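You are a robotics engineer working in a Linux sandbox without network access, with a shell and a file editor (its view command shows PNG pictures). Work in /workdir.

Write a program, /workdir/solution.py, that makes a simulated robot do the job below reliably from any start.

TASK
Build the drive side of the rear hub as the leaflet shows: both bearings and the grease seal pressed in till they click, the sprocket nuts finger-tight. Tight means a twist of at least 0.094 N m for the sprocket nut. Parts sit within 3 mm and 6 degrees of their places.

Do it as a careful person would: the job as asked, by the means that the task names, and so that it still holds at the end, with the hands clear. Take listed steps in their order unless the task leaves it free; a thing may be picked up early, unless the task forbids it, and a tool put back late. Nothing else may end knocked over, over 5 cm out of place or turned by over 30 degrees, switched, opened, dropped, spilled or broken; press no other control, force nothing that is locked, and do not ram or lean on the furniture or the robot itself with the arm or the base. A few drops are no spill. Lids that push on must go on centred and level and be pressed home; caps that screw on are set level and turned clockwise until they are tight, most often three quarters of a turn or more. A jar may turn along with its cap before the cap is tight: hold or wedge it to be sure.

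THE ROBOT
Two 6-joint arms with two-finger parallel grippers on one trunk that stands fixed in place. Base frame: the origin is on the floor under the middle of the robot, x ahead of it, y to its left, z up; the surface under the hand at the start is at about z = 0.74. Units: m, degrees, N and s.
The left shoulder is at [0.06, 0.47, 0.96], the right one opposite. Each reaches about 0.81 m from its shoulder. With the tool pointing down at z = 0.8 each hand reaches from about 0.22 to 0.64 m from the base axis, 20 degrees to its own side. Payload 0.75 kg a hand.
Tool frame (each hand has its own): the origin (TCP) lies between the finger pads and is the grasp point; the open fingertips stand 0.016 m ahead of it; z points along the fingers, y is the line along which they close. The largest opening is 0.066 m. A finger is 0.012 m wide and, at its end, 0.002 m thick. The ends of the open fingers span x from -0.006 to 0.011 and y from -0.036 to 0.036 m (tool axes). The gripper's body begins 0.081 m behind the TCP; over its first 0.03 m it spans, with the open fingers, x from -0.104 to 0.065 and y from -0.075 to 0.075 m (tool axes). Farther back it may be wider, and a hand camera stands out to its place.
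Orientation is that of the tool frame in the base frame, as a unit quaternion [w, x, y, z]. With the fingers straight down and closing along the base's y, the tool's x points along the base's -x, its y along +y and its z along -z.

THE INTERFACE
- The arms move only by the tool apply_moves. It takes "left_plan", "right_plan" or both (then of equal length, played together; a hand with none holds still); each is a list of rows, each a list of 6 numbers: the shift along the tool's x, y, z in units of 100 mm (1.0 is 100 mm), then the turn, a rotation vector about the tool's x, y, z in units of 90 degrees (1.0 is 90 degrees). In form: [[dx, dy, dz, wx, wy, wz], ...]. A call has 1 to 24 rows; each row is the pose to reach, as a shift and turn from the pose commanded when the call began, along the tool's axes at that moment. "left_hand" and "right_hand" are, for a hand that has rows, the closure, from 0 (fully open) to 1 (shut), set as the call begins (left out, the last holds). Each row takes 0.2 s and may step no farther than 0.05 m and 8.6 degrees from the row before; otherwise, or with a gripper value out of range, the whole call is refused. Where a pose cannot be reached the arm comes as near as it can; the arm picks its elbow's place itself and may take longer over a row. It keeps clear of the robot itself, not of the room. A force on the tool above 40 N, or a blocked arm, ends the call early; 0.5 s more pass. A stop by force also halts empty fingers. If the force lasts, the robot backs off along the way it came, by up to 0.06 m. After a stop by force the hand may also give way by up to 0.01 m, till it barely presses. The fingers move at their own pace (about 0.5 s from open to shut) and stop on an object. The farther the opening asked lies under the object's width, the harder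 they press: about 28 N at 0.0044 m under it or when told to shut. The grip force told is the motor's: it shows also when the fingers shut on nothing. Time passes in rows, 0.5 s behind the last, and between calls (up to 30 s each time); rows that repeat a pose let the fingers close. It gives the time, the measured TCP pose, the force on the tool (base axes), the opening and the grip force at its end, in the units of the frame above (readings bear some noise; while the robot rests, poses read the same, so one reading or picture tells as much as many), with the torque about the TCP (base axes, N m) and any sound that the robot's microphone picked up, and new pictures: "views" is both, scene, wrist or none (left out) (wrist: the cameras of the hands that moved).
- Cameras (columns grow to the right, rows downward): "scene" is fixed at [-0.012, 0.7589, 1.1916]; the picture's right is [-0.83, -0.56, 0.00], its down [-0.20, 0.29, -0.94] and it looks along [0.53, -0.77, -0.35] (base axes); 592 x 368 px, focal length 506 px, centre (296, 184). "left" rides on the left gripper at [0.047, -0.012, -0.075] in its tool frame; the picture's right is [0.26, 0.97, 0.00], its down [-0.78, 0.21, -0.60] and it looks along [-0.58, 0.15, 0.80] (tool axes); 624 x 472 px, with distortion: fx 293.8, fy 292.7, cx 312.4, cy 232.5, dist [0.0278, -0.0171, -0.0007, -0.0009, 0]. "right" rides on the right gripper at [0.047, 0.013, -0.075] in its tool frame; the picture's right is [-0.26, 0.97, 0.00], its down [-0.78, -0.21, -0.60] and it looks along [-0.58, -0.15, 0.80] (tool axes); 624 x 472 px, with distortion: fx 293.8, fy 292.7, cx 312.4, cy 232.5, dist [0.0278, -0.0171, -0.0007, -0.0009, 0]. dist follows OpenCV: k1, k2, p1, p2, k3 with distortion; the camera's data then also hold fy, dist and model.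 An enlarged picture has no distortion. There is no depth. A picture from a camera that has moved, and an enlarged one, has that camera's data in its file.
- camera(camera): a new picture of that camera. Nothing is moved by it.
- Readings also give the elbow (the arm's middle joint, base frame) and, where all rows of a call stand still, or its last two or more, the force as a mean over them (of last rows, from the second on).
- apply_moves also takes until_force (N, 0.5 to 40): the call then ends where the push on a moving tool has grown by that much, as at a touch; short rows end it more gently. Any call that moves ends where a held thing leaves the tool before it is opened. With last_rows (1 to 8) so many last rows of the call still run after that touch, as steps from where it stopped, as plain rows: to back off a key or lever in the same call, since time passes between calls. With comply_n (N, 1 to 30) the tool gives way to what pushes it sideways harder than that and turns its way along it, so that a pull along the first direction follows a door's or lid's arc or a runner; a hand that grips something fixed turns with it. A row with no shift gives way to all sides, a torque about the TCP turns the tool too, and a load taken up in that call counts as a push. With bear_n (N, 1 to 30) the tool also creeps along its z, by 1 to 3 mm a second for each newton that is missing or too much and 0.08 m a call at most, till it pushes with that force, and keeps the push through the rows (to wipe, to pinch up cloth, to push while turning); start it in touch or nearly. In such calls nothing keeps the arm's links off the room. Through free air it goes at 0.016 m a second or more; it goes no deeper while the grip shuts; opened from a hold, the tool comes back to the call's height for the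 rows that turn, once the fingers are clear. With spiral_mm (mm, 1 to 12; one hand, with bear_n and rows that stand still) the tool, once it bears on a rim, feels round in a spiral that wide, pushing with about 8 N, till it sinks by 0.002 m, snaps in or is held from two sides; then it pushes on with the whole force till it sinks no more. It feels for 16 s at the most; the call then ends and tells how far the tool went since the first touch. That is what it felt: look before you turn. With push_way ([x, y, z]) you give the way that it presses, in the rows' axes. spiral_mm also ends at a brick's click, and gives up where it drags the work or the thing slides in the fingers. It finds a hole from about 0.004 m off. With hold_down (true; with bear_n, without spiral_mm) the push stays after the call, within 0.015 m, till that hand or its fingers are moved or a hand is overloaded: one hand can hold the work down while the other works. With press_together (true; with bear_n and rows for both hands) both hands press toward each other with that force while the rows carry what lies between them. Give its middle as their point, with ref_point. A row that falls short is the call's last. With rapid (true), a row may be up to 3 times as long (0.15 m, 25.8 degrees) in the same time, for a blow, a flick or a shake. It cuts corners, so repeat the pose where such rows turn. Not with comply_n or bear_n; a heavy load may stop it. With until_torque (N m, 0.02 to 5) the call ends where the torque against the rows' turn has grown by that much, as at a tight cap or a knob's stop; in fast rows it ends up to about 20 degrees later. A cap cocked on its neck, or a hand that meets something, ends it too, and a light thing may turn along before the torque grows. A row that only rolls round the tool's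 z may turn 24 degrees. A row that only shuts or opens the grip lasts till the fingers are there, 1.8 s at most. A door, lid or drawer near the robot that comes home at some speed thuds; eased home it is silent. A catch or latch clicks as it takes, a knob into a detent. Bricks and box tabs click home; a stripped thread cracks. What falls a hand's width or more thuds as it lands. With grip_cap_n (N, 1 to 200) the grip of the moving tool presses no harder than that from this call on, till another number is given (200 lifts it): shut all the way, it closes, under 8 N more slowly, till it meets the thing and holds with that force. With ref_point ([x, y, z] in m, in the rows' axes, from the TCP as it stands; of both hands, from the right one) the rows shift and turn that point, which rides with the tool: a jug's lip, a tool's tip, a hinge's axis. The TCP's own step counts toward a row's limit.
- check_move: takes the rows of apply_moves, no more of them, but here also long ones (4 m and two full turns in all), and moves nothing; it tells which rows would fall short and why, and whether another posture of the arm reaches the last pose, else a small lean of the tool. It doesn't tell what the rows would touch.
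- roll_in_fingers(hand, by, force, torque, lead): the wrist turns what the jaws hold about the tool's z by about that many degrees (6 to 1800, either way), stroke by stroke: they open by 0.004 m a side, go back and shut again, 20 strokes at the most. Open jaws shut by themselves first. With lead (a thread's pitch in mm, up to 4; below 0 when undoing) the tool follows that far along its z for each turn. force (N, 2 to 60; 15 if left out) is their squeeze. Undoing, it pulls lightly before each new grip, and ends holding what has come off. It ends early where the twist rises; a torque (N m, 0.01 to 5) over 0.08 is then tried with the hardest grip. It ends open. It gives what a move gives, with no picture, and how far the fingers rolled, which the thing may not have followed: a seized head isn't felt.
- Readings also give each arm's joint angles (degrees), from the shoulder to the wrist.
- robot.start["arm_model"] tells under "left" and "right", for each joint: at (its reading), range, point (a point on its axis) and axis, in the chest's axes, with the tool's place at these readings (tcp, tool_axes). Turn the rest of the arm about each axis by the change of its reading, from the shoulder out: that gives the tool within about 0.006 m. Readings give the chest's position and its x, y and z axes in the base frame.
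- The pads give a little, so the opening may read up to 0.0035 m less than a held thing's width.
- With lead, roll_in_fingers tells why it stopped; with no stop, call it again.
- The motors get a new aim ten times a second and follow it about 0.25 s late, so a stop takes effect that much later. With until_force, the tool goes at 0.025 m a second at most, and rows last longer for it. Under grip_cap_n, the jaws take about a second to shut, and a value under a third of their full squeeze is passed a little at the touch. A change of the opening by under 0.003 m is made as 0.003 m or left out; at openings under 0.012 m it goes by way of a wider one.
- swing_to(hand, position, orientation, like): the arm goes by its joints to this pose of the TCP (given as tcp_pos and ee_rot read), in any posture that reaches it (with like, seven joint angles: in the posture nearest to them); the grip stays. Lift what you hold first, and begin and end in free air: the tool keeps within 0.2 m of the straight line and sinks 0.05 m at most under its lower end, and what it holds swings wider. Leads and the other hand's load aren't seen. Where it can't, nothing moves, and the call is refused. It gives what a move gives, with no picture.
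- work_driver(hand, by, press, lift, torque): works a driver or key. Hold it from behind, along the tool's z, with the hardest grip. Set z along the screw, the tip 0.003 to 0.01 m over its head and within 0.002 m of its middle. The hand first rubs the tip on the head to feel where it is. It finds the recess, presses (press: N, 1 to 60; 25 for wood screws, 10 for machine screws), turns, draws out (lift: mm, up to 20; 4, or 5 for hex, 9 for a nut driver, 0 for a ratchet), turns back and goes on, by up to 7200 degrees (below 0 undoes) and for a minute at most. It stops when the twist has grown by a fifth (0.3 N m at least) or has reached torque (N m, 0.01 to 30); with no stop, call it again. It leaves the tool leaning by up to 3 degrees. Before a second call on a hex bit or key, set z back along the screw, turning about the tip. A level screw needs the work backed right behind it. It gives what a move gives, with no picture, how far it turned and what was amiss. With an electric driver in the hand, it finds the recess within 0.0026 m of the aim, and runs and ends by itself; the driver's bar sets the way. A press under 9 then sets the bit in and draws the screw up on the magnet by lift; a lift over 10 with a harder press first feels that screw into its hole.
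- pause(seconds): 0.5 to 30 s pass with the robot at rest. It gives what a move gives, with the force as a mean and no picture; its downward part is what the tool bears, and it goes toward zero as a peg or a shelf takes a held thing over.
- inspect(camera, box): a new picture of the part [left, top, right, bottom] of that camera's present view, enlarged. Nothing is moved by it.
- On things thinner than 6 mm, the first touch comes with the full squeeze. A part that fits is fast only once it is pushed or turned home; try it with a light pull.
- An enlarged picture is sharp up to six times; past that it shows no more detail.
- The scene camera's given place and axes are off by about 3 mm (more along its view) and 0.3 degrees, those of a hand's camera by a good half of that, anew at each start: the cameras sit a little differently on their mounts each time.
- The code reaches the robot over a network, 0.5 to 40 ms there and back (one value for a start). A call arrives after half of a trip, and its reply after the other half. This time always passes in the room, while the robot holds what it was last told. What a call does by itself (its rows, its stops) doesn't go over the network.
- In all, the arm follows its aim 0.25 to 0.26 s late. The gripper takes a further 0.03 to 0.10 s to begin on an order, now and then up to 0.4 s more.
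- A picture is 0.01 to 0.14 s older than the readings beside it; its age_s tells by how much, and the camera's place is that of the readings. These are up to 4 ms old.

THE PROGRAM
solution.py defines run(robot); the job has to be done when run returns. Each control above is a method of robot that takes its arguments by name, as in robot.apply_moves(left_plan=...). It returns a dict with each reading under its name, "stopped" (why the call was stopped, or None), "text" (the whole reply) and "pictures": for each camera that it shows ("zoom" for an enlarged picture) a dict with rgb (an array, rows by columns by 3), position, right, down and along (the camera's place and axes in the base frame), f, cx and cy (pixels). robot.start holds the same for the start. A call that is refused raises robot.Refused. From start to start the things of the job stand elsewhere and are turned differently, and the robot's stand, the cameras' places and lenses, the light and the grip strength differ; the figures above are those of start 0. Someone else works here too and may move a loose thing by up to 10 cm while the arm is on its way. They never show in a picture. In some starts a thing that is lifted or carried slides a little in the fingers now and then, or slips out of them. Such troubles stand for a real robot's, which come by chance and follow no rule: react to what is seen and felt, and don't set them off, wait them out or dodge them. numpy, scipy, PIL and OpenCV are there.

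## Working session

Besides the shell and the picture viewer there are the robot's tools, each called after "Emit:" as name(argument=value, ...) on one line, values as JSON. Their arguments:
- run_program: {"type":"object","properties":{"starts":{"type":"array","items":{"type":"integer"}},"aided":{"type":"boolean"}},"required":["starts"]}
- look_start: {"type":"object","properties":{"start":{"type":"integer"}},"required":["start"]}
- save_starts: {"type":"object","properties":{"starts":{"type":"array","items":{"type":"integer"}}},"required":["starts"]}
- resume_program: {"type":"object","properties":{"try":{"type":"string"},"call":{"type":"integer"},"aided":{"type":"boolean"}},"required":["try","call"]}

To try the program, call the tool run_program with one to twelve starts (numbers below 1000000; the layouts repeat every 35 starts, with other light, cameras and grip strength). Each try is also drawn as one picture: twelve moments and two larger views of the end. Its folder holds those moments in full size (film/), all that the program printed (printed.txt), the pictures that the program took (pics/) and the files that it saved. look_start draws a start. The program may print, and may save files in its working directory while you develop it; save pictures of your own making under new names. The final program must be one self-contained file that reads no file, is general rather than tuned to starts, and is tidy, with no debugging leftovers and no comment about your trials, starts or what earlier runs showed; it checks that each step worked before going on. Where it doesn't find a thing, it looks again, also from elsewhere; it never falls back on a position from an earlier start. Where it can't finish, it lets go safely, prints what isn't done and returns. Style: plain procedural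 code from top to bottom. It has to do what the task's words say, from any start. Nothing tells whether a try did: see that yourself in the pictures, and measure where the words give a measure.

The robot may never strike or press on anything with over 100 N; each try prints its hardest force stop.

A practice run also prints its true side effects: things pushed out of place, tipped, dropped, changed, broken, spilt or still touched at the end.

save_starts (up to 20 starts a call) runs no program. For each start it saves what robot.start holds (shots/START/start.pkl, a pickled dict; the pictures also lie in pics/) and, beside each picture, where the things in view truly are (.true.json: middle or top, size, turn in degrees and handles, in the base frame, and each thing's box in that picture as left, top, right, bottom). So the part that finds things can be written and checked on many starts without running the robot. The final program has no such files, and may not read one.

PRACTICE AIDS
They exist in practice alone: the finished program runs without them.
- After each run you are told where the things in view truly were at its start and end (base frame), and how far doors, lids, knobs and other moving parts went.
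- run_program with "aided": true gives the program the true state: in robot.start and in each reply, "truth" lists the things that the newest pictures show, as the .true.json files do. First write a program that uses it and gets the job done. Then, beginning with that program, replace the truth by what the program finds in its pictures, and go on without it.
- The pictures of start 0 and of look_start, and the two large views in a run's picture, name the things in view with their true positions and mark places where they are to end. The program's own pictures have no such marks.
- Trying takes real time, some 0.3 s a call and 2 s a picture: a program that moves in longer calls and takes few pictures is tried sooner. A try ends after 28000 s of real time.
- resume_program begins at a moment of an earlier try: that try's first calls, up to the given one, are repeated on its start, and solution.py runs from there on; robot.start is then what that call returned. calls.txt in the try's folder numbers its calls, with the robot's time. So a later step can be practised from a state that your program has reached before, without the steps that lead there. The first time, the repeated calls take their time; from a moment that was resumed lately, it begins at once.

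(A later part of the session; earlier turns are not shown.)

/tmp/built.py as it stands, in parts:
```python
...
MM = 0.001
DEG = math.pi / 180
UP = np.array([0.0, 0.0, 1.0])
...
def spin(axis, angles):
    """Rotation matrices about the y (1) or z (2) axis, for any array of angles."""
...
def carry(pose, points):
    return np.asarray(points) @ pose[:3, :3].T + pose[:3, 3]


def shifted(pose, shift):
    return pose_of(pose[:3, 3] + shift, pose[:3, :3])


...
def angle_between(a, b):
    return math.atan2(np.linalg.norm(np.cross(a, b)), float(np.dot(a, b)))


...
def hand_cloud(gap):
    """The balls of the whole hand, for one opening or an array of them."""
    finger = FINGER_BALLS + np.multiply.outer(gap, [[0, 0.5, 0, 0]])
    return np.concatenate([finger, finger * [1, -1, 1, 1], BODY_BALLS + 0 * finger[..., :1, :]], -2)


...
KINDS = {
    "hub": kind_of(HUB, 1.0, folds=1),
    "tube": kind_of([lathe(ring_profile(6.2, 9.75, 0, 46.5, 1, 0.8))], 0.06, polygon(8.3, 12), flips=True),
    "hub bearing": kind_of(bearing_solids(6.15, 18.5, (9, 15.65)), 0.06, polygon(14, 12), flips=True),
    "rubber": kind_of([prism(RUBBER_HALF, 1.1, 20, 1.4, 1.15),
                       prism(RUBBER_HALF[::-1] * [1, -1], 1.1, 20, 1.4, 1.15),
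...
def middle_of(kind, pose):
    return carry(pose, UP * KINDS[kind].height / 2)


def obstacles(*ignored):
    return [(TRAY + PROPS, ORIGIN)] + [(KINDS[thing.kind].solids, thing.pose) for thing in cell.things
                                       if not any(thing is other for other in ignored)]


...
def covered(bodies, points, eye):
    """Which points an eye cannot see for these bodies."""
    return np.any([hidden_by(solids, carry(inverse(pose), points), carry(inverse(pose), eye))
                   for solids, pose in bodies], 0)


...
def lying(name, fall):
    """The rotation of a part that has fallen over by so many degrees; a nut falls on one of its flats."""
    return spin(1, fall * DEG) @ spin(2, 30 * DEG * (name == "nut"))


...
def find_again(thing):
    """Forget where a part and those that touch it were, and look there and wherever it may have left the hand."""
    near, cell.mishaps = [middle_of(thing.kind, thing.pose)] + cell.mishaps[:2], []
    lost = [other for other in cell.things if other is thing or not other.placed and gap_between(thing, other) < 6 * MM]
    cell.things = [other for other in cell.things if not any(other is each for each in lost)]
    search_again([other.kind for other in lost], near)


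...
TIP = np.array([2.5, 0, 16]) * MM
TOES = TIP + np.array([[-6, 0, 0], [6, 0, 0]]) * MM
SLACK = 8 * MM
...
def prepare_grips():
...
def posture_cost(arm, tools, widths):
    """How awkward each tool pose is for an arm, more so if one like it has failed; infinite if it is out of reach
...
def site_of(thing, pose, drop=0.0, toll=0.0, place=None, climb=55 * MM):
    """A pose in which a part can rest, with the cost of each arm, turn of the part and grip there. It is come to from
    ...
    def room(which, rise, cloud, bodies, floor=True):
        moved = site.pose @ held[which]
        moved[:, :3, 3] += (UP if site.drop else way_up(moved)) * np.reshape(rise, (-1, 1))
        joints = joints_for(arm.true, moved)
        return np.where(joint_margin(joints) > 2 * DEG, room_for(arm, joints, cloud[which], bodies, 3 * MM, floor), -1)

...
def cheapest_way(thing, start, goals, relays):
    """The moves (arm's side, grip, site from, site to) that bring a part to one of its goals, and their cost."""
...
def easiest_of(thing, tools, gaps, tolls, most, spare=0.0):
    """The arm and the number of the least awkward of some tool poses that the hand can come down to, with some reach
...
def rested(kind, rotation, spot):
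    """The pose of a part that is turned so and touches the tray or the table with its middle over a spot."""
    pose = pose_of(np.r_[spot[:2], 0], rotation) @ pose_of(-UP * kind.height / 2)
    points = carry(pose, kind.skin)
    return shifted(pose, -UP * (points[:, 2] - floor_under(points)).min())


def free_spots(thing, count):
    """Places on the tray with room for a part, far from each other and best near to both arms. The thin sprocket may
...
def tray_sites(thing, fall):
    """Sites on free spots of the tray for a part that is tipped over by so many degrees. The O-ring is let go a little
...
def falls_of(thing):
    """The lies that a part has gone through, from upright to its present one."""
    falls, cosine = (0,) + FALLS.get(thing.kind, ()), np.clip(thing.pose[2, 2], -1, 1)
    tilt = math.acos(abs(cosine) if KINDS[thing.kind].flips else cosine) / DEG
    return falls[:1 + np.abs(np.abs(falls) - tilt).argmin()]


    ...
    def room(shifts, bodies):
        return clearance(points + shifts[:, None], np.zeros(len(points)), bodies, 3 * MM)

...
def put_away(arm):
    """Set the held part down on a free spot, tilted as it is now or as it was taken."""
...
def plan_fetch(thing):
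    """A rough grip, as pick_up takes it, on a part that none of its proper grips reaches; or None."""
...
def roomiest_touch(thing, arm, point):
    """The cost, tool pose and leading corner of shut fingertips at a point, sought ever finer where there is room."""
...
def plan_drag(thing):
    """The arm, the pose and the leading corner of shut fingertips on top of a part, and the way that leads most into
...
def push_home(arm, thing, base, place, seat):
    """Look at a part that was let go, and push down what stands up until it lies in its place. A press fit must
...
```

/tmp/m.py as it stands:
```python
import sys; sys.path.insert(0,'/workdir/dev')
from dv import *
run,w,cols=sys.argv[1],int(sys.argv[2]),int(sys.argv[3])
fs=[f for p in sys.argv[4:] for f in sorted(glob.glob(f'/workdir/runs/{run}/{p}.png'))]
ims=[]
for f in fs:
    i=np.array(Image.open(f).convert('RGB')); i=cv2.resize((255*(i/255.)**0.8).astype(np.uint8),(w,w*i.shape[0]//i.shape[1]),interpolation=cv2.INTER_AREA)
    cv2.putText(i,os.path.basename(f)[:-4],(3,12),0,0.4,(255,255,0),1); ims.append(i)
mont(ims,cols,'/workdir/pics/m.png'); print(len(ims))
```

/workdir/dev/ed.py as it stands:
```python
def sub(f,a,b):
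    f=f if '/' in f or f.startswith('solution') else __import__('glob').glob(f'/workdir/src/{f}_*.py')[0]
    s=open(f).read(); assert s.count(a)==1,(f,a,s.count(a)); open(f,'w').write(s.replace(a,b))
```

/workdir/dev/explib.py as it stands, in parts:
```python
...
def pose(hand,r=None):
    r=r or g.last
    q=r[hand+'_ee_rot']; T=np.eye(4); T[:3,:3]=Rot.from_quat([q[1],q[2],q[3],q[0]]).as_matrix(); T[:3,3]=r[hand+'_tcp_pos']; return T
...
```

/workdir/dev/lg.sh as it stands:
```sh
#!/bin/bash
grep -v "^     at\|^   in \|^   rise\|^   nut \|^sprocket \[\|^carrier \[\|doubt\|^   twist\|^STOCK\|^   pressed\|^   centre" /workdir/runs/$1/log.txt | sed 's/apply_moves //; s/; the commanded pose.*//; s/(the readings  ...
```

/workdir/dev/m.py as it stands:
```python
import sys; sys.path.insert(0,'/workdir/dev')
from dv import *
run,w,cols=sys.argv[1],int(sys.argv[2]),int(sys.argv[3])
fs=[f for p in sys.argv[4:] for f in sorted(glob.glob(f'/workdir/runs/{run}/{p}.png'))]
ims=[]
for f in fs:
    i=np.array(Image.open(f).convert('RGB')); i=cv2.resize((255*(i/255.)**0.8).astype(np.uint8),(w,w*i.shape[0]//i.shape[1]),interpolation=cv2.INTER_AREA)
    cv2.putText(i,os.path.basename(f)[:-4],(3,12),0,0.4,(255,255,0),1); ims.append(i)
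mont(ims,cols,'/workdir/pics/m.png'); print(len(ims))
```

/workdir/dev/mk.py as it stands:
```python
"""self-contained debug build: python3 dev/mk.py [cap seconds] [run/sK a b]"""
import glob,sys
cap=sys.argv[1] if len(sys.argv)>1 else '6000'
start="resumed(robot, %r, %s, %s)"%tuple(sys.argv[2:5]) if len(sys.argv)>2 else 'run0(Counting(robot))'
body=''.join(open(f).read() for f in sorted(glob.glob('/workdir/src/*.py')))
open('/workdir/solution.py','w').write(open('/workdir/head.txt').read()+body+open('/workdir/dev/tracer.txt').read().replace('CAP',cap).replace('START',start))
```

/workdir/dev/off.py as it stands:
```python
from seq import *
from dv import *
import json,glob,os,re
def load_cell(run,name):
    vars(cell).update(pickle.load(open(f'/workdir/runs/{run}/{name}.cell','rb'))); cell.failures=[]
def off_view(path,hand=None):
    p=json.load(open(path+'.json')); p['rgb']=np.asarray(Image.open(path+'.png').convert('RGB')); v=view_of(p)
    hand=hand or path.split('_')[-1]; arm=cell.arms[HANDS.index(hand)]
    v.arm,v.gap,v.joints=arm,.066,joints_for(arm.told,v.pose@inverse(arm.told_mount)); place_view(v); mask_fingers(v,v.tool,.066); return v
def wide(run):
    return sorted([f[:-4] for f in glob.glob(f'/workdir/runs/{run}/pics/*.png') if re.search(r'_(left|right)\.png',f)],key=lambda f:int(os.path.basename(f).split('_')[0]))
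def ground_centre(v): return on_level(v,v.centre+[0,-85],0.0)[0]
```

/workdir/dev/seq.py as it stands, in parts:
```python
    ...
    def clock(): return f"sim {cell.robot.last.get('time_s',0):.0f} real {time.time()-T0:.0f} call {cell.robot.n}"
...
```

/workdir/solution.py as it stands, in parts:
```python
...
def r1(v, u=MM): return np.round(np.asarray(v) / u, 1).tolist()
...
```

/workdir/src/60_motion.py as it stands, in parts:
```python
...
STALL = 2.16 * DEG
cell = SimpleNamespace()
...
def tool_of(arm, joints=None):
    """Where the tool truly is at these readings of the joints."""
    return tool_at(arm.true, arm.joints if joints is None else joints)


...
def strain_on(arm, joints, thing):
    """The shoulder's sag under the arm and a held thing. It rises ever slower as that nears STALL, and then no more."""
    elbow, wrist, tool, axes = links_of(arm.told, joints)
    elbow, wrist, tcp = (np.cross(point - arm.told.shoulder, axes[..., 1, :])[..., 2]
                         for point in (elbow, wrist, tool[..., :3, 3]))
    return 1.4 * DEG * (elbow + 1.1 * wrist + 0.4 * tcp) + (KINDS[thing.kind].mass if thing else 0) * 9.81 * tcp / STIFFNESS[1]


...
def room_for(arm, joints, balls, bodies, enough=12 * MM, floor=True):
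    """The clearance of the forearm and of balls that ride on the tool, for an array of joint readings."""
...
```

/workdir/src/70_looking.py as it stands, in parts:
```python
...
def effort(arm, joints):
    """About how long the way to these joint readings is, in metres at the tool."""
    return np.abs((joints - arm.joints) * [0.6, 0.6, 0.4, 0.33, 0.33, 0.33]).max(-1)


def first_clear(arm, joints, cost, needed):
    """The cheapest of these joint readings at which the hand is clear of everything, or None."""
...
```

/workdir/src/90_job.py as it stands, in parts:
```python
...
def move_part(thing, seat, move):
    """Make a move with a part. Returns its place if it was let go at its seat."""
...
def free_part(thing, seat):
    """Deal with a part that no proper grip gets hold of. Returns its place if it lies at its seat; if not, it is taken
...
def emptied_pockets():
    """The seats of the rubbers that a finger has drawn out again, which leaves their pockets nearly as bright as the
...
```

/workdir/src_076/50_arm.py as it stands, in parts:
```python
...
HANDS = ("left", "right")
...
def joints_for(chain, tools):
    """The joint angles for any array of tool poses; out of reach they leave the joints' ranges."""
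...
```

```bash
cd /workdir/dev; export OMP_NUM_THREADS=1; cat > t_nut.py <<'E'
from off import *
prepare_grips()
run,ck=sys.argv[1:3]
load_cell(run,ck); 
for thing in cell.things:
    m=middle_of(thing.kind,thing.pose)
    if thing.kind=='nut' and not thing.placed and m[0]>0.1 and abs(m[1])<0.1:
        print(run,ck,r1(m),'axis',np.round(thing.pose[:3,2],2),[r1(a.true.shoulder) for a in cell.arms])
        t=time.time(); st=site_of(thing,thing.pose); print('  finite',np.isfinite(st.cost).sum((1,2)),np.round(st.cost.min((1,2)),1))
        mv,c=cheapest_way(thing,st,tray_sites(thing,falls_of(thing)[-1]),[]); print('  move',round(c,1),[(HANDS[x[0]],x[1]) for x in mv],round(time.time()-t))
        t=time.time(); f=plan_fetch(thing); print('  fetch',f and (f[0].hand,f[3:],np.round(joints_for(f[0].true,thing.pose@f[2])/DEG)),round(time.time()-t))
        top=carry(thing.pose,KINDS['nut'].skin); top=top[top[:,2]>top[:,2].max()-2*MM].mean(0)-UP*MM
        for arm in cell.arms:
            c,tool,toe=roomiest_touch(thing,arm,top)
            if tool is not None:
                j=joints_for(arm.true,tool); print('  touch',arm.hand,round(c,1),np.round(j/DEG),'room',r1(room_for(arm,j[None],hand_cloud(0.0),obstacles(thing),20*MM,floor=False)),'tilt',round(angle_between(tool[:3,2],-UP)/DEG),'strain',round(strain_on(arm,j,None)/STALL,2))
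E
for a in "076_start79 stock" "076_start79 s15" "076_start88 stock" "076_start88 s15" "076_start34 stock" "076_start34 s12"; do (timeout 280 python3 t_nut.py $a > /tmp/nut_${a// /_}.txt 2>&1 &) ; done; sleep 45; cat /tmp/nut_*.txt; nproc; cat ../src/50_arm.py | grep -n "JOINTS"; grep -n "f17[3-9]\|f18" ../runs/076_start79/fits.txt | cut -c1-140 | head -20
```

```text
076_start34 s12 [133.1, -0.2, -2.5] axis [1.   0.04 0.01] [[-415.7, 323.8, 213.1], [-410.8, -620.8, 211.7]]
  finite [44  0] [0.4 inf]
  move inf [] 1
  fetch None 10
  touch left 1.4 [-19.  75.  40. -46.  56. -65.] room [10.5] tilt 44 strain 0.76
076_start34 stock [133.1, -0.2, -2.5] axis [1.   0.04 0.01] [[-416.6, 323.9, 212.9], [-410.8, -620.8, 213.4]]
  finite [44  0] [0.4 inf]
  move inf [] 1
  fetch ('left', (0.01649435298487449, -0.01), array([-33.,  79.,  22.,   8.,  66., 161.])) 6
  touch left 1.3 [ -25.   72.   41.  -23.   50. -153.] room [10.1] tilt 29 strain 0.76
076_start79 s15 [135.9, 11.8, -2.5] axis [0.97 0.25 0.  ] [[-469.5, 367.9, 211.7], [-473.7, -565.9, 212.2]]
  finite [0 0] [inf inf]
  move inf [] 1
  fetch None 6
  touch left 10.1 [-21.  80.  32. -57.  43. 127.] room [6.2] tilt 50 strain 0.79
076_start79 stock [135.9, 11.8, -2.5] axis [0.97 0.25 0.  ] [[-469.3, 367.6, 211.4], [-474.2, -566.7, 213.8]]
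  finite [0 0] [inf inf]
  move inf [] 1
  fetch None 5
  touch left 5.6 [-22.  80.  28. -42.  44. 132.] room [9.6] tilt 42 strain 0.79
076_start88 s15 [143.8, -13.2, -3.9] axis [ 0.01  0.   -1.  ] [[-420.1, 518.6, 212.3], [-424.2, -419.1, 211.9]]
  finite [ 0 40] [inf 1.2]
  move inf [] 1
  fetch None 4
  touch right 4.5 [ 26.  80.  35.  56.  40. 158.] room [10.3] tilt 50 strain 0.78
076_start88 stock [143.8, -13.2, -3.9] axis [ 0.01  0.   -1.  ] [[-418.4, 518.4, 212.3], [-422.9, -418.8, 212.0]]
  finite [ 0 44] [inf 1.2]
  move inf [] 1
  fetch None 3
  touch right 2.9 [26. 78. 38. 57. 39. 59.] room [11.2] tilt 50 strain 0.78
1
8:LOW_JOINTS = np.array([-120, -60, 12, -165, 14, -166]) * DEG
9:HIGH_JOINTS = np.array([120, 82.5, 150, 165, 121, 166]) * DEG
55:    return (np.minimum(joints - LOW_JOINTS, HIGH_JOINTS - joints) * [1, 3, 1, 1, 1, 1]).min(-1)
173:  f173 c1340 see_resting nut share 0.00 n0 d [0.0, 0.0, 0.0] [0.0, 0.0, 0.0]
174:  f174 c1340 see_resting nut share 0.00 n0 d [0.0, 0.0, 0.0] [0.0, 0.0, 0.0]
175:  f175 c1340 see_resting nut share 0.00 n0 d [0.0, 0.0, 0.0] [0.0, 0.0, 0.0]
176:  f176 c1340 see_resting nut share 0.00 n0 d [0.0, 0.0, 0.0] [0.0, 0.0, 0.0]
177:  f177 c1347 see_resting nut share 0.00 n0 d [0.0, 0.0, 0.0] [0.0, 0.0, 0.0]
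178:  f178 c1347 see_resting nut share 0.00 n0 d [0.0, 0.0, 0.0] [0.0, 0.0, 0.0]
179:  f179 c1347 see_resting nut share 0.00 n0 d [0.0, 0.0, 0.0] [0.0, 0.0, 0.0]
180:  f180 c1347 see_resting nut share 0.00 n0 d [0.0, 0.0, 0.0] [0.0, 0.0, 0.0]
181:  f181 c1355 see_resting nut share 0.00 n0 d [0.0, 0.0, 0.0] [0.0, 0.0, 0.0]
182:  f182 c1355 see_resting nut share 0.00 n0 d [0.0, 0.0, 0.0] [0.0, 0.0, 0.0]
183:  f183 c1355 see_resting nut share 0.00 n0 d [0.0, 0.0, 0.0] [0.0, 0.0, 0.0]
184:  f184 c1355 see_resting nut share 0.00 n0 d [0.0, 0.0, 0.0] [0.0, 0.0, 0.0]
185:  f185 c1365 see_resting nut share 0.00 n0 d [0.0, 0.0, 0.0] [0.0, 0.0, 0.0]
186:  f186 c1365 see_resting nut share 0.00 n0 d [0.0, 0.0, 0.0] [0.0, 0.0, 0.0]
187:  f187 c1365 see_resting nut share 0.00 n0 d [0.0, 0.0, 0.0] [0.0, 0.0, 0.0]
188:  f188 c1365 see_resting nut share 0.00 n0 d [0.0, 0.0, 0.0] [0.0, 0.0, 0.0]
189:  f189 c1431 see_resting nut share 0.96 n188 d [-0.5, 0.8, 2.1] [-0.2, 0.1, -0.0]
```

```bash
cd /workdir; dev/lg.sh 076_start34 200 | sed -n '/DONE sprocket/,$p' | grep -v "screw\|seen" | head -40; sed -n '/== free nut/,$p' runs/076_start79/log.txt | cut -c1-250 | head -20; awk '$1>=1338 && $1<=1362' runs/076_start79/calls.txt | tr '\n' ';'
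```

```text
DONE sprocket call 783 f145
== nut left [-170 -34 0] t 0 -> [-49 0 105] t 0 cost 0.2 0.2
DONE nut call 955 f153
== nut left [-162 63 0] t 0 -> [2 50 105] t 0 cost 0.2 0.2
DONE nut call 1106 f161
== nut left [-156 248 0] t 0 -> [-1 -50 105] t 0 cost 0.2 0.2
DONE nut call 1251 f169
== free nut [133 -0 -2] None ('left', ([0.2, 1 , 0 ]), ([-19., 75., 40., -46., 56., -65]))
 refound ['nut [134, 7, -2] t90 0.95'] call 1336 f170
== free nut [134 7 -2] None ('left', ([-0.2, 1 , 0 ]), ([-25., 72., 39., -20., 54., 122]))
 refound ['nut [134, 15, -3] t90 0.93'] call 1423 f171
== free nut [134 15 -3] None ('left', ([0.2, 1 , 0 ]), ([-17., 75., 42., -50., 56., -101]))
 refound ['nut [134, 21, -2] t90 0.96'] call 1506 f172
== free nut [134 21 -2] None ('left', ([0.2, 1 , 0 ]), ([-18., 73., 44., -43., 55., -76]))
 refound ['nut [133, 29, -2] t90 0.82'] call 1591 f173
== free nut [133 29 -2] ('left', (0.016649075623094763, 0.02)) None
 refound ['nut [-168, -155, 7] t90 0.92'] call 1617 f188
== nut right [-173 -153 6] t 90 -> [-72 -142 0] t 0 cost 2.5 1.4
 refound ['nut [-71, -141, 5] t0 0.88'] call 1652 f191
== nut left [-71 -141 0] t 0 -> [51 -1 105] t 0 cost 0.2 0.2
DONE nut call 1823 f199
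The drive side of the hub is built.
== free nut [136.  12.  -2.] None ('left', array([-0.2,  1. ,  0. ]), array([-21.,  80.,  32., -57.,  43., 127.]))
   refound ['nut [136, 12, -2] t90 0.91'] sim 2062 real 3072 call 1345 f176
== free nut [136.  12.  -2.] None ('left', array([-0.2,  1. ,  0. ]), array([-21.,  80.,  32., -57.,  42., 127.]))
   refound ['nut [136, 12, -2] t90 0.90'] sim 2078 real 3096 call 1353 f180
== free nut [136.  12.  -2.] None ('left', array([-0.2,  1. ,  0. ]), array([-21.,  80.,  32., -57.,  42., 127.]))
   refound ['nut [136, 12, -2] t90 0.90'] sim 2092 real 3120 call 1360 f184
== free nut [136.  12.  -2.] None ('left', array([-0.2,  1. ,  0. ]), array([-21.,  80.,  32., -57.,  42., 127.]))
  !! 1361 apply_moves stopped in row 18 (left hand): the force on the tool passed its limit at 40 N (the readings are from after the stop); the commanded pose is now the measured one
     at ['follow', 'travel', 'approach', 'drag', 'free_part', 'fit_part'] left [0.597, 0.1404, 0.8818] [21.4, 41.6, 0.0, 75.9, 61.9, 39.0, -133.6] [0.4, -1.2, 0.7] 0.0659
   refound ['nut [136, 12, -2] t89 0.89'] sim 2194 real 3217 call 1416 f188
== free nut [136.  12.  -2.] None None
   doubt nut 0.87 [136.  12.  -3.] -> nut 0.95 [136.  12.  -2.]
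   refound ['nut [136, 12, -2] t90 0.95'] sim 2202 real 3228 call 1421 f188
== free nut [136.  12.  -2.] None None
   refound ['nut [136, 12, -2] t90 0.91'] sim 2209 real 3239 call 1427 f188
== free nut [136.  12.  -2.] None ('left', array([0.2, 1. , 0. ]), array([ -19.,   80.,   37.,  -71.,   38., -149.]))
   refound ['nut [135, 12, -2] t90 0.89'] sim 2243 real 3273 call 1443 f189
== free nut [135.  12.  -2.] None None
   refound ['nut [135, 12, -2] t90 0.91'] sim 2248 real 3280 call 1446 f189
== free nut [135.  12.  -2.] None None
1338 2049.4 s apply_moves;1339 2056.7 s apply_moves;1340 2056.7 s inspect;1341 2061.0 s apply_moves;1342 2061.0 s inspect;1343 2062.5 s apply_moves;1344 2062.5 s inspect;1345 2062.9 s inspect;1346 2071.1 s apply_moves;1347 2071.1 s inspect;1348 2075.5 s apply_moves;1349 2075.5 s inspect;1350 2076.0 s inspect;1351 2077.7 s apply_moves;1352 2077.7 s inspect;1353 2078.1 s inspect;1354 2086.3 s apply_moves;1355 2086.4 s inspect;1356 2090.2 s apply_moves;1357 2090.2 s inspect;1358 2091.7 s apply_moves;1359 2091.7 s inspect;1360 2092.1 s inspect;1361 2100.0 s apply_moves;1362 2100.0 s camera;
```

```bash
cd /workdir; sed -n '/== free nut/,$p' runs/076_start88/log.txt | cut -c1-230 | head -30; grep "f15[5-9]\|f16" runs/076_start88/fits.txt | cut -c1-140; ls runs/076_start88/pics | grep -v json | sort -n | awk -F_ '$1>=1180' | head -40 | tr '\n' ' '; python3 dev/m.py 076_start88 315 4 f155 f156 f157 f158 f159 f160 f161 f162
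```

```text
== free nut [144. -13.  -4.] None ('right', array([ 0.2, -1. ,  0. ]), array([ 26.,  80.,  35.,  56.,  40., 158.]))
   doubt nut 0.84 [142. -25.  -2.] -> nut 0.84 [142. -25.  -3.]
   refound ['nut [142, -25, -3] t90 0.84'] sim 1882 real 3051 call 1181 f155
== free nut [142. -25.  -3.] ('right', (0.016730475496630398, 0.0)) None
   doubt nut 0.88 [144.  -7.  -2.] -> nut 0.84 [144.  -8.  -2.]
   refound ['nut [144, -8, -2] t90 0.84'] sim 1901 real 3069 call 1196 f156
== free nut [144.  -8.  -2.] None ('right', array([-0.5, -0.9,  0. ]), array([  28.,   80.,   31.,   46.,   44., -122.]))
   doubt nut 0.88 [141.  -9.  -2.] -> nut 0.85 [141.  -9.  -2.]
   refound ['nut [141, -9, -2] t90 0.85'] sim 1934 real 3104 call 1211 f157
== free nut [141.  -9.  -2.] ('right', (0.016062826295508773, -0.02)) None
   refound ['nut [163, -4, -2] t91 0.89'] sim 1962 real 3129 call 1227 f158
== free nut [163.  -4.  -2.] None ('right', array([ 0.2, -1. ,  0. ]), array([ 29.,  80.,  31.,  44.,  33., -17.]))
   refound ['nut [168, -10, -4] t0 0.90'] sim 1992 real 3154 call 1241 f159
== free nut [168. -10.  -4.] None ('right', array([ 0.2, -1. ,  0. ]), array([29., 80., 31., 38., 33., 76.]))
   doubt nut 0.86 [167. -21.  -2.] -> nut 0.88 [167. -21.  -2.]
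   refound ['nut [167, -21, -2] t90 0.88'] sim 2022 real 3179 call 1257 f160
== free nut [167. -21.  -2.] ('right', (0.016896859855330765, 0.01)) None
  !! 1267 apply_moves stopped in row 9 (right hand): the held thing left the tool; the commanded pose is now the measured one
     at ['follow', 'travel', 'put_on_tray', 'put_away', 'fit_part', 'fit_part'] right [0.6328, -0.0705, 1.008] [29.2, 55.2, 0.0, 21.7, 22.7, 64.1, 150.5] [-14.2, -8.0, -2.1] 0.0
   refound [] sim 2174 real 3294 call 1354 f162
FAILED nut sim 2320 real 3403 call 1443 f162
Not done: nut
  f155 c1166 see_resting nut share 0.87 n166 d [-1.2, -1.0, 1.5] [0.1, 0.8, -0.4]
  f156 c1183 see_resting nut share 0.90 n164 d [0.0, -0.0, 0.3] [-0.1, -0.1, -0.0]
  f157 c1199 see_resting nut share 0.86 n125 d [0.4, -0.3, 0.1] [-0.1, -0.1, -0.3]
  f158 c1214 see_resting nut share 0.79 n155 d [-0.2, -0.6, -0.6] [-0.3, 0.1, -0.1]
  f159 c1230 see_resting nut share 0.94 n187 d [-0.1, -0.4, -0.1] [0.7, 0.7, -0.3]
  f160 c1245 see_resting nut share 0.88 n212 d [-0.7, -0.4, 0.4] [-0.1, -0.0, 0.1]
  f161 c1259 see_resting nut share 0.94 n188 d [0.0, 0.1, 0.1] [-0.1, 0.1, 0.1]
  f162 c1266 see_held nut share 0.98 n144 d [0.2, 0.8, 0.4] [1.7, 1.0, 2.9]
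1180_zoom.png 1195_zoom.png 1200_zoom.png 1210_zoom.png 1215_zoom.png 1225_zoom.png 1231_zoom.png 1243_zoom.png 1244_zoom.png 1246_zoom.png 1249_zoom.png 1259_zoom.png 1260_zoom.png 1262_zoom.png 1265_zoom.png 1274_zoom.png 1275_zoom.png 1277_zoom.png 1280_zoom.png 1292_zoom.png 1293_zoom.png 1296_zoom.png 1307_zoom.png 1308_zoom.png 1312_zoom.png 1321_zoom.png 1322_zoom.png 1324_zoom.png 1326_zoom.png 1333_zoom.png 1335_scene.png 1342_zoom.png 1343_zoom.png 1345_zoom.png 1346_zoom.png 1348_zoom.png 1352_zoom.png 1354_zoom.png 1356_zoom.png 1360_zoom.png 8
```

View /workdir/pics/m.png

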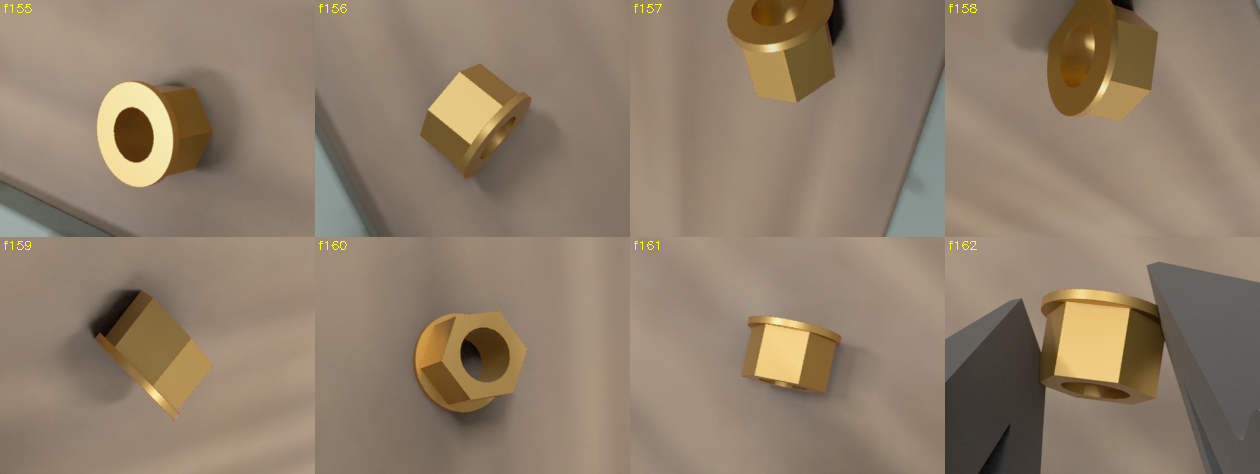

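```bash
cd /workdir/dev; export OMP_NUM_THREADS=1; cat > t_nut2.py <<'E'
from off import *
prepare_grips()
run,ck=sys.argv[1:3]
load_cell(run,ck); 
thing=[t for t in cell.things if t.kind=='nut' and not t.placed and t.pose[0,3]>0.1 and abs(t.pose[1,3])<0.1][0]
m=middle_of('nut',thing.pose); sg=np.sign(m[1]); ease=easiest_of
for y in (12,22,32,42,55,70):
    row=[]
    for yaw in (0,60,120):
        thing.pose=rested(KINDS['nut'],spin(2,yaw*DEG)@lying('nut',90),np.array([m[0],sg*y*MM,0]))
        mv,c=cheapest_way(thing,site_of(thing,thing.pose),tray_sites(thing,90)[:12],[])
        out=f'{c:.0f}'
        for spare in (10,4):
            globals()['easiest_of']=None
            plan_fetch.__globals__['easiest_of']=lambda th,to,ga,tl,mo,sp,spare=spare: ease(th,to,ga,tl,1500,spare*MM)
            f=plan_fetch(thing)
            if f: out+=f' F{spare}({f[3]/MM:.0f},{f[4]/MM:.0f})'; break
        row.append(out)
    print(run,ck,y,row,flush=True)
E
for a in "076_start79 s7" "076_start79 s15" "076_start88 s7" "076_start88 s15"; do (timeout 280 python3 t_nut2.py $a > /tmp/nut2_${a// /_}.txt 2>&1 &) ; done; sleep 100; cat /tmp/nut2_*.txt
```

```text
076_start79 s15 12 ['inf', 'inf', 'inf']
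076_start79 s15 22 ['inf', 'inf', 'inf']
076_start79 s15 32 ['inf', 'inf', 'inf']
076_start79 s15 42 ['inf', 'inf', 'inf']
076_start79 s7 12 ['inf', 'inf', 'inf']
076_start79 s7 22 ['inf', 'inf', 'inf']
076_start79 s7 32 ['inf', 'inf', 'inf']
076_start79 s7 42 ['inf', 'inf F4(13,-20)', 'inf']
076_start79 s7 55 ['inf F10(17,-20)', 'inf F10(13,-10)', 'inf F10(17,-20)']
076_start79 s7 70 ['inf F10(17,-10)', 'inf F10(13,0)', 'inf F10(17,-10)']
076_start88 s15 12 ['inf', 'inf', 'inf']
076_start88 s15 22 ['inf F10(15,20)', 'inf F10(15,20)', 'inf F10(15,20)']
076_start88 s15 32 ['inf F10(14,10)', 'inf F10(16,10)', 'inf F10(15,10)']
076_start88 s15 42 ['inf F10(14,0)', 'inf F10(16,0)', 'inf F10(15,0)']
076_start88 s15 55 ['inf F10(15,0)', '13 F10(15,0)', 'inf F10(15,0)']
076_start88 s15 70 ['inf F10(16,0)', '10 F10(16,0)', 'inf F10(13,0)']
076_start88 s7 12 ['inf F4(15,-20)', 'inf F4(15,-20)', 'inf F4(15,-20)']
076_start88 s7 22 ['inf F10(15,-10)', 'inf F10(15,-10)', 'inf F10(15,-10)']
076_start88 s7 32 ['inf F10(15,-10)', 'inf F10(16,-10)', 'inf F10(14,-10)']
076_start88 s7 42 ['inf F10(15,0)', '14 F10(15,0)', 'inf F10(15,0)']
076_start88 s7 55 ['inf F10(15,0)', '13 F10(16,0)', 'inf F10(14,0)']
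076_start88 s7 70 ['inf F10(16,0)', '10 F10(16,0)', 'inf F10(13,0)']
```

```bash
cd /workdir/dev; export OMP_NUM_THREADS=1; cat /tmp/nut2_076_start79_s15.txt; cat > t_nut3.py <<'E'
from off import *
prepare_grips()
def banked(thing,banks,slack=SLACK):
    points=carry(thing.pose,KINDS[thing.kind].skin); middle=middle_of(thing.kind,thing.pose); low=points[:,2].min()
    A=np.array(list(itertools.product(range(0,360,6),range(0,58,4),banks,(0,180))))*DEG
    tools=np.tile(np.eye(4),(len(A),1,1))
    tools[:,:3,:3]=spin(2,A[:,0])@spin(0,A[:,2])@spin(1,math.pi-A[:,1])@spin(2,A[:,3])
    widths=np.ptp(tools[:,:3,1]@points.T,axis=1)
    tools[:,:3,3]=middle-tools[:,:3,:3]@(TIP-UP*3*MM)
    lowest=(tools[:,2,:3]@TOES.T).min(1)+tools[:,2,3]-np.abs(tools[:,2,1])*(widths/2+slack/2+2*MM)
    rise=low+2*MM-lowest
    tools[:,2,3]+=rise
    upper=low+2*MM+np.abs(tools[:,2,1])*(widths+slack/2+2*MM)
    return tools,widths,A,upper-middle[2]
run,ck=sys.argv[1:3]
load_cell(run,ck); 
thing=[t for t in cell.things if t.kind=='nut' and not t.placed and t.pose[0,3]>0.1 and abs(t.pose[1,3])<0.1][0]
m=middle_of('nut',thing.pose); sg=np.sign(m[1]); p0=thing.pose
for y in (0,10,20,30):
    thing.pose=shifted(p0,np.array([0,sg*y*MM,0])); row=[]
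    for bank in (0,10,18,26):
        tools,w,A,up=banked(thing,(bank,-bank) if bank else (0,))
        c=easiest_of(thing,tools,w+SLACK,0*w,1500,3*MM)
        row.append(c and (c[0].hand,np.round(A[c[1]]/DEG).tolist(),round(w[c[1]]/MM),round(up[c[1]]/MM,1)))
    print(run,ck,round(m[1]/MM+sg*y),row,flush=True)
E
for a in "076_start79 s7" "076_start79 s15" "076_start88 s7" "076_start88 s15"; do (timeout 280 python3 t_nut3.py $a > /tmp/nut3_${a// /_}.txt 2>&1 &) ; done; sleep 40; cat /tmp/nut3_*.txt
```

```text
076_start79 s15 12 ['inf', 'inf', 'inf']
076_start79 s15 22 ['inf', 'inf', 'inf']
076_start79 s15 32 ['inf', 'inf', 'inf']
076_start79 s15 42 ['inf', 'inf', 'inf']
076_start79 s15 55 ['inf', 'inf F10(13,20)', 'inf']
076_start79 s15 70 ['inf F10(17,-10)', 'inf F10(12,-10)', 'inf F10(17,-10)']
076_start79 s15 12 [None, None, None, None]
076_start79 s15 22 [None, None, None, None]
076_start79 s15 32 [None, None, None, None]
076_start79 s15 42 [None, None, None, None]
076_start79 s7 12 [None, None, None, None]
076_start79 s7 22 [None, None, None, None]
076_start79 s7 32 [None, None, None, None]
076_start79 s7 42 [None, None, None, None]
076_start88 s15 -13 [None, None, None, None]
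076_start88 s15 -23 [None, None, None, None]
076_start88 s15 -33 [None, None, None, None]
076_start88 s15 -43 [None, None, None, None]
076_start88 s7 -13 [None, None, None, None]
076_start88 s7 -23 [None, None, None, None]
076_start88 s7 -33 [None, None, None, None]
076_start88 s7 -43 [None, None, None, None]
```

```bash
cd /workdir/dev; export OMP_NUM_THREADS=1; grep -n "def hidden_by" -A22 ../src/20_shapes.py; grep -n "def first_clear" -A12 ../src/70_looking.py; cat > e_tmp.py <<'E'
from ed import sub
sub('80','''    """The cost, tool pose and leading corner of shut fingertips at a point, sought ever finer where there is room."""
''','''    """The cost, tool pose and leading corner of shut fingertips at a point, sought ever finer where there is room and
    the camera sees the point from above."""
''')
sub('80','''        costs[fair] += 10 - rooms / MM
''','''        eyes = (tools[fair] @ arm.mount)[:, :3, 3] + UP * 30 * MM
        costs[fair] += 10 - rooms / MM + 20 * covered(obstacles(thing), eyes, point + UP * 2 * MM)
''')
sub('80','''def plan_fetch(thing):
    """A rough grip, as pick_up takes it, on a part that none of its proper grips reaches; or None."""
''','''def plan_fetch(thing, share):
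    """A rough grip, as pick_up takes it, on a part that none of its proper grips reaches, with the fingertips below
    a share of its height; or None."""
''')
sub('80','''    toes = [toe for toe in (2, 6, 11, 15) if toe == 2 or toe * MM < 0.55 * np.ptp(points[:, 2])]
''','''    toes = [toe for toe in (2, 4, 6, 11, 15) if toe == 2 or toe * MM < share * np.ptp(points[:, 2])]
''')
sub('80','''    """Set the held part down on a free spot, tilted as it is now or as it was taken."""
''','''    """Set the held part down on a free spot nearby, tilted as it is now or as it was taken."""
''')
sub('80','''free_spots(thing, 8), spin(2, np.arange(0, 360, 20) * DEG)''','''free_spots(thing, 14), spin(2, np.arange(0, 360, 20) * DEG)''')
sub('80','''        cost = posture_cost(arm, tools, arm.width)
        goal = first_clear(arm, joints_for(arm.true, tools)[cost < 9], cost[cost < 9], 4 * MM)
''','''        cost, joints = posture_cost(arm, tools, arm.width), joints_for(arm.true, tools)
        far = 8 * np.linalg.norm((tools - tool_of(arm))[:, :3, 3], axis=1) + 0.5 * effort(arm, joints)
        goal = first_clear(arm, joints[cost < 9], (cost + far)[cost < 9], 4 * MM)
''')
sub('90','''    fetch = plan_fetch(thing)
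    pull = plan_drag(thing) if fetch is None or cell.fetched else None
    cell.fetched = not pull
''','''    fetch = plan_fetch(thing, 0.35 if thing.kind == "nut" else 0.55)
    pull = plan_drag(thing) if fetch is None or cell.fetched else None
    fetch, cell.fetched = fetch or not pull and plan_fetch(thing, 0.55), not pull
''')
sub('90','''def fit_part(seat):
''','''def active_arm():
    return next((arm for arm in cell.arms if not arm.parked), cell.arms[0])


def handle(thing, seat, move):
    """Make a move with a part, or for want of one set it free. Returns its place if it is at its seat then; if not,
    it is looked for anew."""
    place = move_part(thing, seat, move) if move else free_part(thing, seat)
    if active_arm().held:
        put_away(active_arm())
    if place is None:
        find_again(thing)
    return place


def fit_part(seat):
''')
sub('90','''        if move and sum(np.hypot(*(failed - thing.pose)[:2, 3]) < 40 * MM for failed in cell.failures[missed:]) < 3:
            place = move_part(thing, seat, move)
        else:
            place, missed = free_part(thing, seat), len(cell.failures)
        arm = next((arm for arm in cell.arms if not arm.parked), cell.arms[0])
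        if arm.held:
            put_away(arm)
        if place is None:
            find_again(thing)
        elif push_home(arm, thing, base, place, seat):
''','''        if sum(np.hypot(*(failed - thing.pose)[:2, 3]) < 40 * MM for failed in cell.failures[missed:]) > 2:
            move = None
        place = handle(thing, seat, move)
        missed = missed if move else len(cell.failures)
        if place is not None and push_home(active_arm(), thing, base, place, seat):
''')
sub('90','''        else:  #D
            print('   NOT HOME')  #D
''','''        elif place is not None:  #D
            print('   NOT HOME')  #D
''')
sub('90','''def run(robot):
''','''def fetch_from_behind(seat):
    """Bring forward the nuts that lie behind the hub, before the part for this seat makes it too high for that."""
    cell.fetched = False
    for _ in range(18):
        behind = [thing for thing in cell.things if thing.kind == "nut" and thing.pose[0, 3] > 95 * MM > abs(thing.pose[1, 3])]
        if not behind:
            break
        thing = behind[0]
        moves = cheapest_way(thing, site_of(thing, thing.pose), tray_sites(thing, falls_of(thing)[-1]), [])[0]
        handle(thing, seat, moves[0] if moves else None)


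def run(robot):
''')
sub('90','''                left = emptied_pockets() + left
''','''                fetch_from_behind(left[0])
                left = emptied_pockets() + left
''')
t=open('tracer.txt').read()
t=t.replace("""        if s.kind == 'carrier' and not all(fit_part(x) for x in emptied_pockets()): break
""","""        if s.kind == 'carrier': fetch_from_behind(s); print('FETCHED', clock()); break
""")
open('tracer.txt','w').write(t)
E
python3 e_tmp.py; rm e_tmp.py; grep -n "def effort" -A5 ../src/*.py; cd ..; python3 dev/mk.py 900 076_start79/s7 8 9; cd dev;  sed -i 's/plan_fetch(thing)/plan_fetch(thing,0.35)/' t_nut.py t_nut2.py; timeout 100 python3 t_nut.py 076_start79 s7; timeout 100 python3 t_nut.py 076_start88 s7; python3 lint.py | grep -v "unused local\| in top"
```

```text
184:def hidden_by(solids, points, eye):
185-    """Which points an eye cannot see for these solids (all in the solids' frame)."""
186-    hidden, sights = np.zeros(len(points), bool), unit(points - eye)
187-    for solid in solids:
188-        away = solid.middle - eye
189-        rest = np.flatnonzero(~hidden & (away @ away - (sights @ away) ** 2 < solid.reach ** 2))
190-        if len(rest):
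191-            hidden[rest] = first_hit(solid, points[rest], eye - points[rest]) < 1
192-    return hidden
54:def first_clear(arm, joints, cost, needed):
55-    """The cheapest of these joint readings at which the hand is clear of everything, or None."""
56-    order = np.argsort(cost)
57-    for batch in np.array_split(order, len(order) // 40 + 1):
58-        if len(batch):
59-            clear = room_for(arm, joints[batch], moving_balls(arm), obstacles(arm.held), needed) >= needed
60-            if clear.any():
61-                return joints[batch[clear.argmax()]]
62-    return None
63-
64-
65-def look_down_on(arm, target, distance, slant=0.0):
66-    """Bring the camera over a point. Tells whether a place for it was found."""
../src/70_looking.py:49:def effort(arm, joints):
../src/70_looking.py-50-    """About how long the way to these joint readings is, in metres at the tool."""
../src/70_looking.py-51-    return np.abs((joints - arm.joints) * [0.6, 0.6, 0.4, 0.33, 0.33, 0.33]).max(-1)
../src/70_looking.py-52-
../src/70_looking.py-53-
../src/70_looking.py-54-def first_clear(arm, joints, cost, needed):
076_start79 s7 [135.9, 11.8, -2.5] axis [0.97 0.25 0.  ] [[-469.5, 367.4, 211.0], [-474.2, -566.7, 213.8]]
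  finite [0 0] [inf inf]
  move inf [] 0
  fetch None 2
  touch left 5.1 [-22.  79.  32. -48.  41. 135.] room [10.1] tilt 45 strain 0.79
076_start88 s7 [143.8, -13.2, -3.9] axis [ 0.01  0.   -1.  ] [[-418.3, 518.5, 212.2], [-423.0, -418.9, 212.1]]
  finite [ 0 43] [inf 1.2]
  move inf [] 0
  fetch None 1
  touch right 2.9 [26. 78. 38. 57. 39. 59.] room [11.2] tilt 50 strain 0.78
unused globals []
2596 lines; [747, 1350, 1381, 1552, 1732, 1946, 2564]
```

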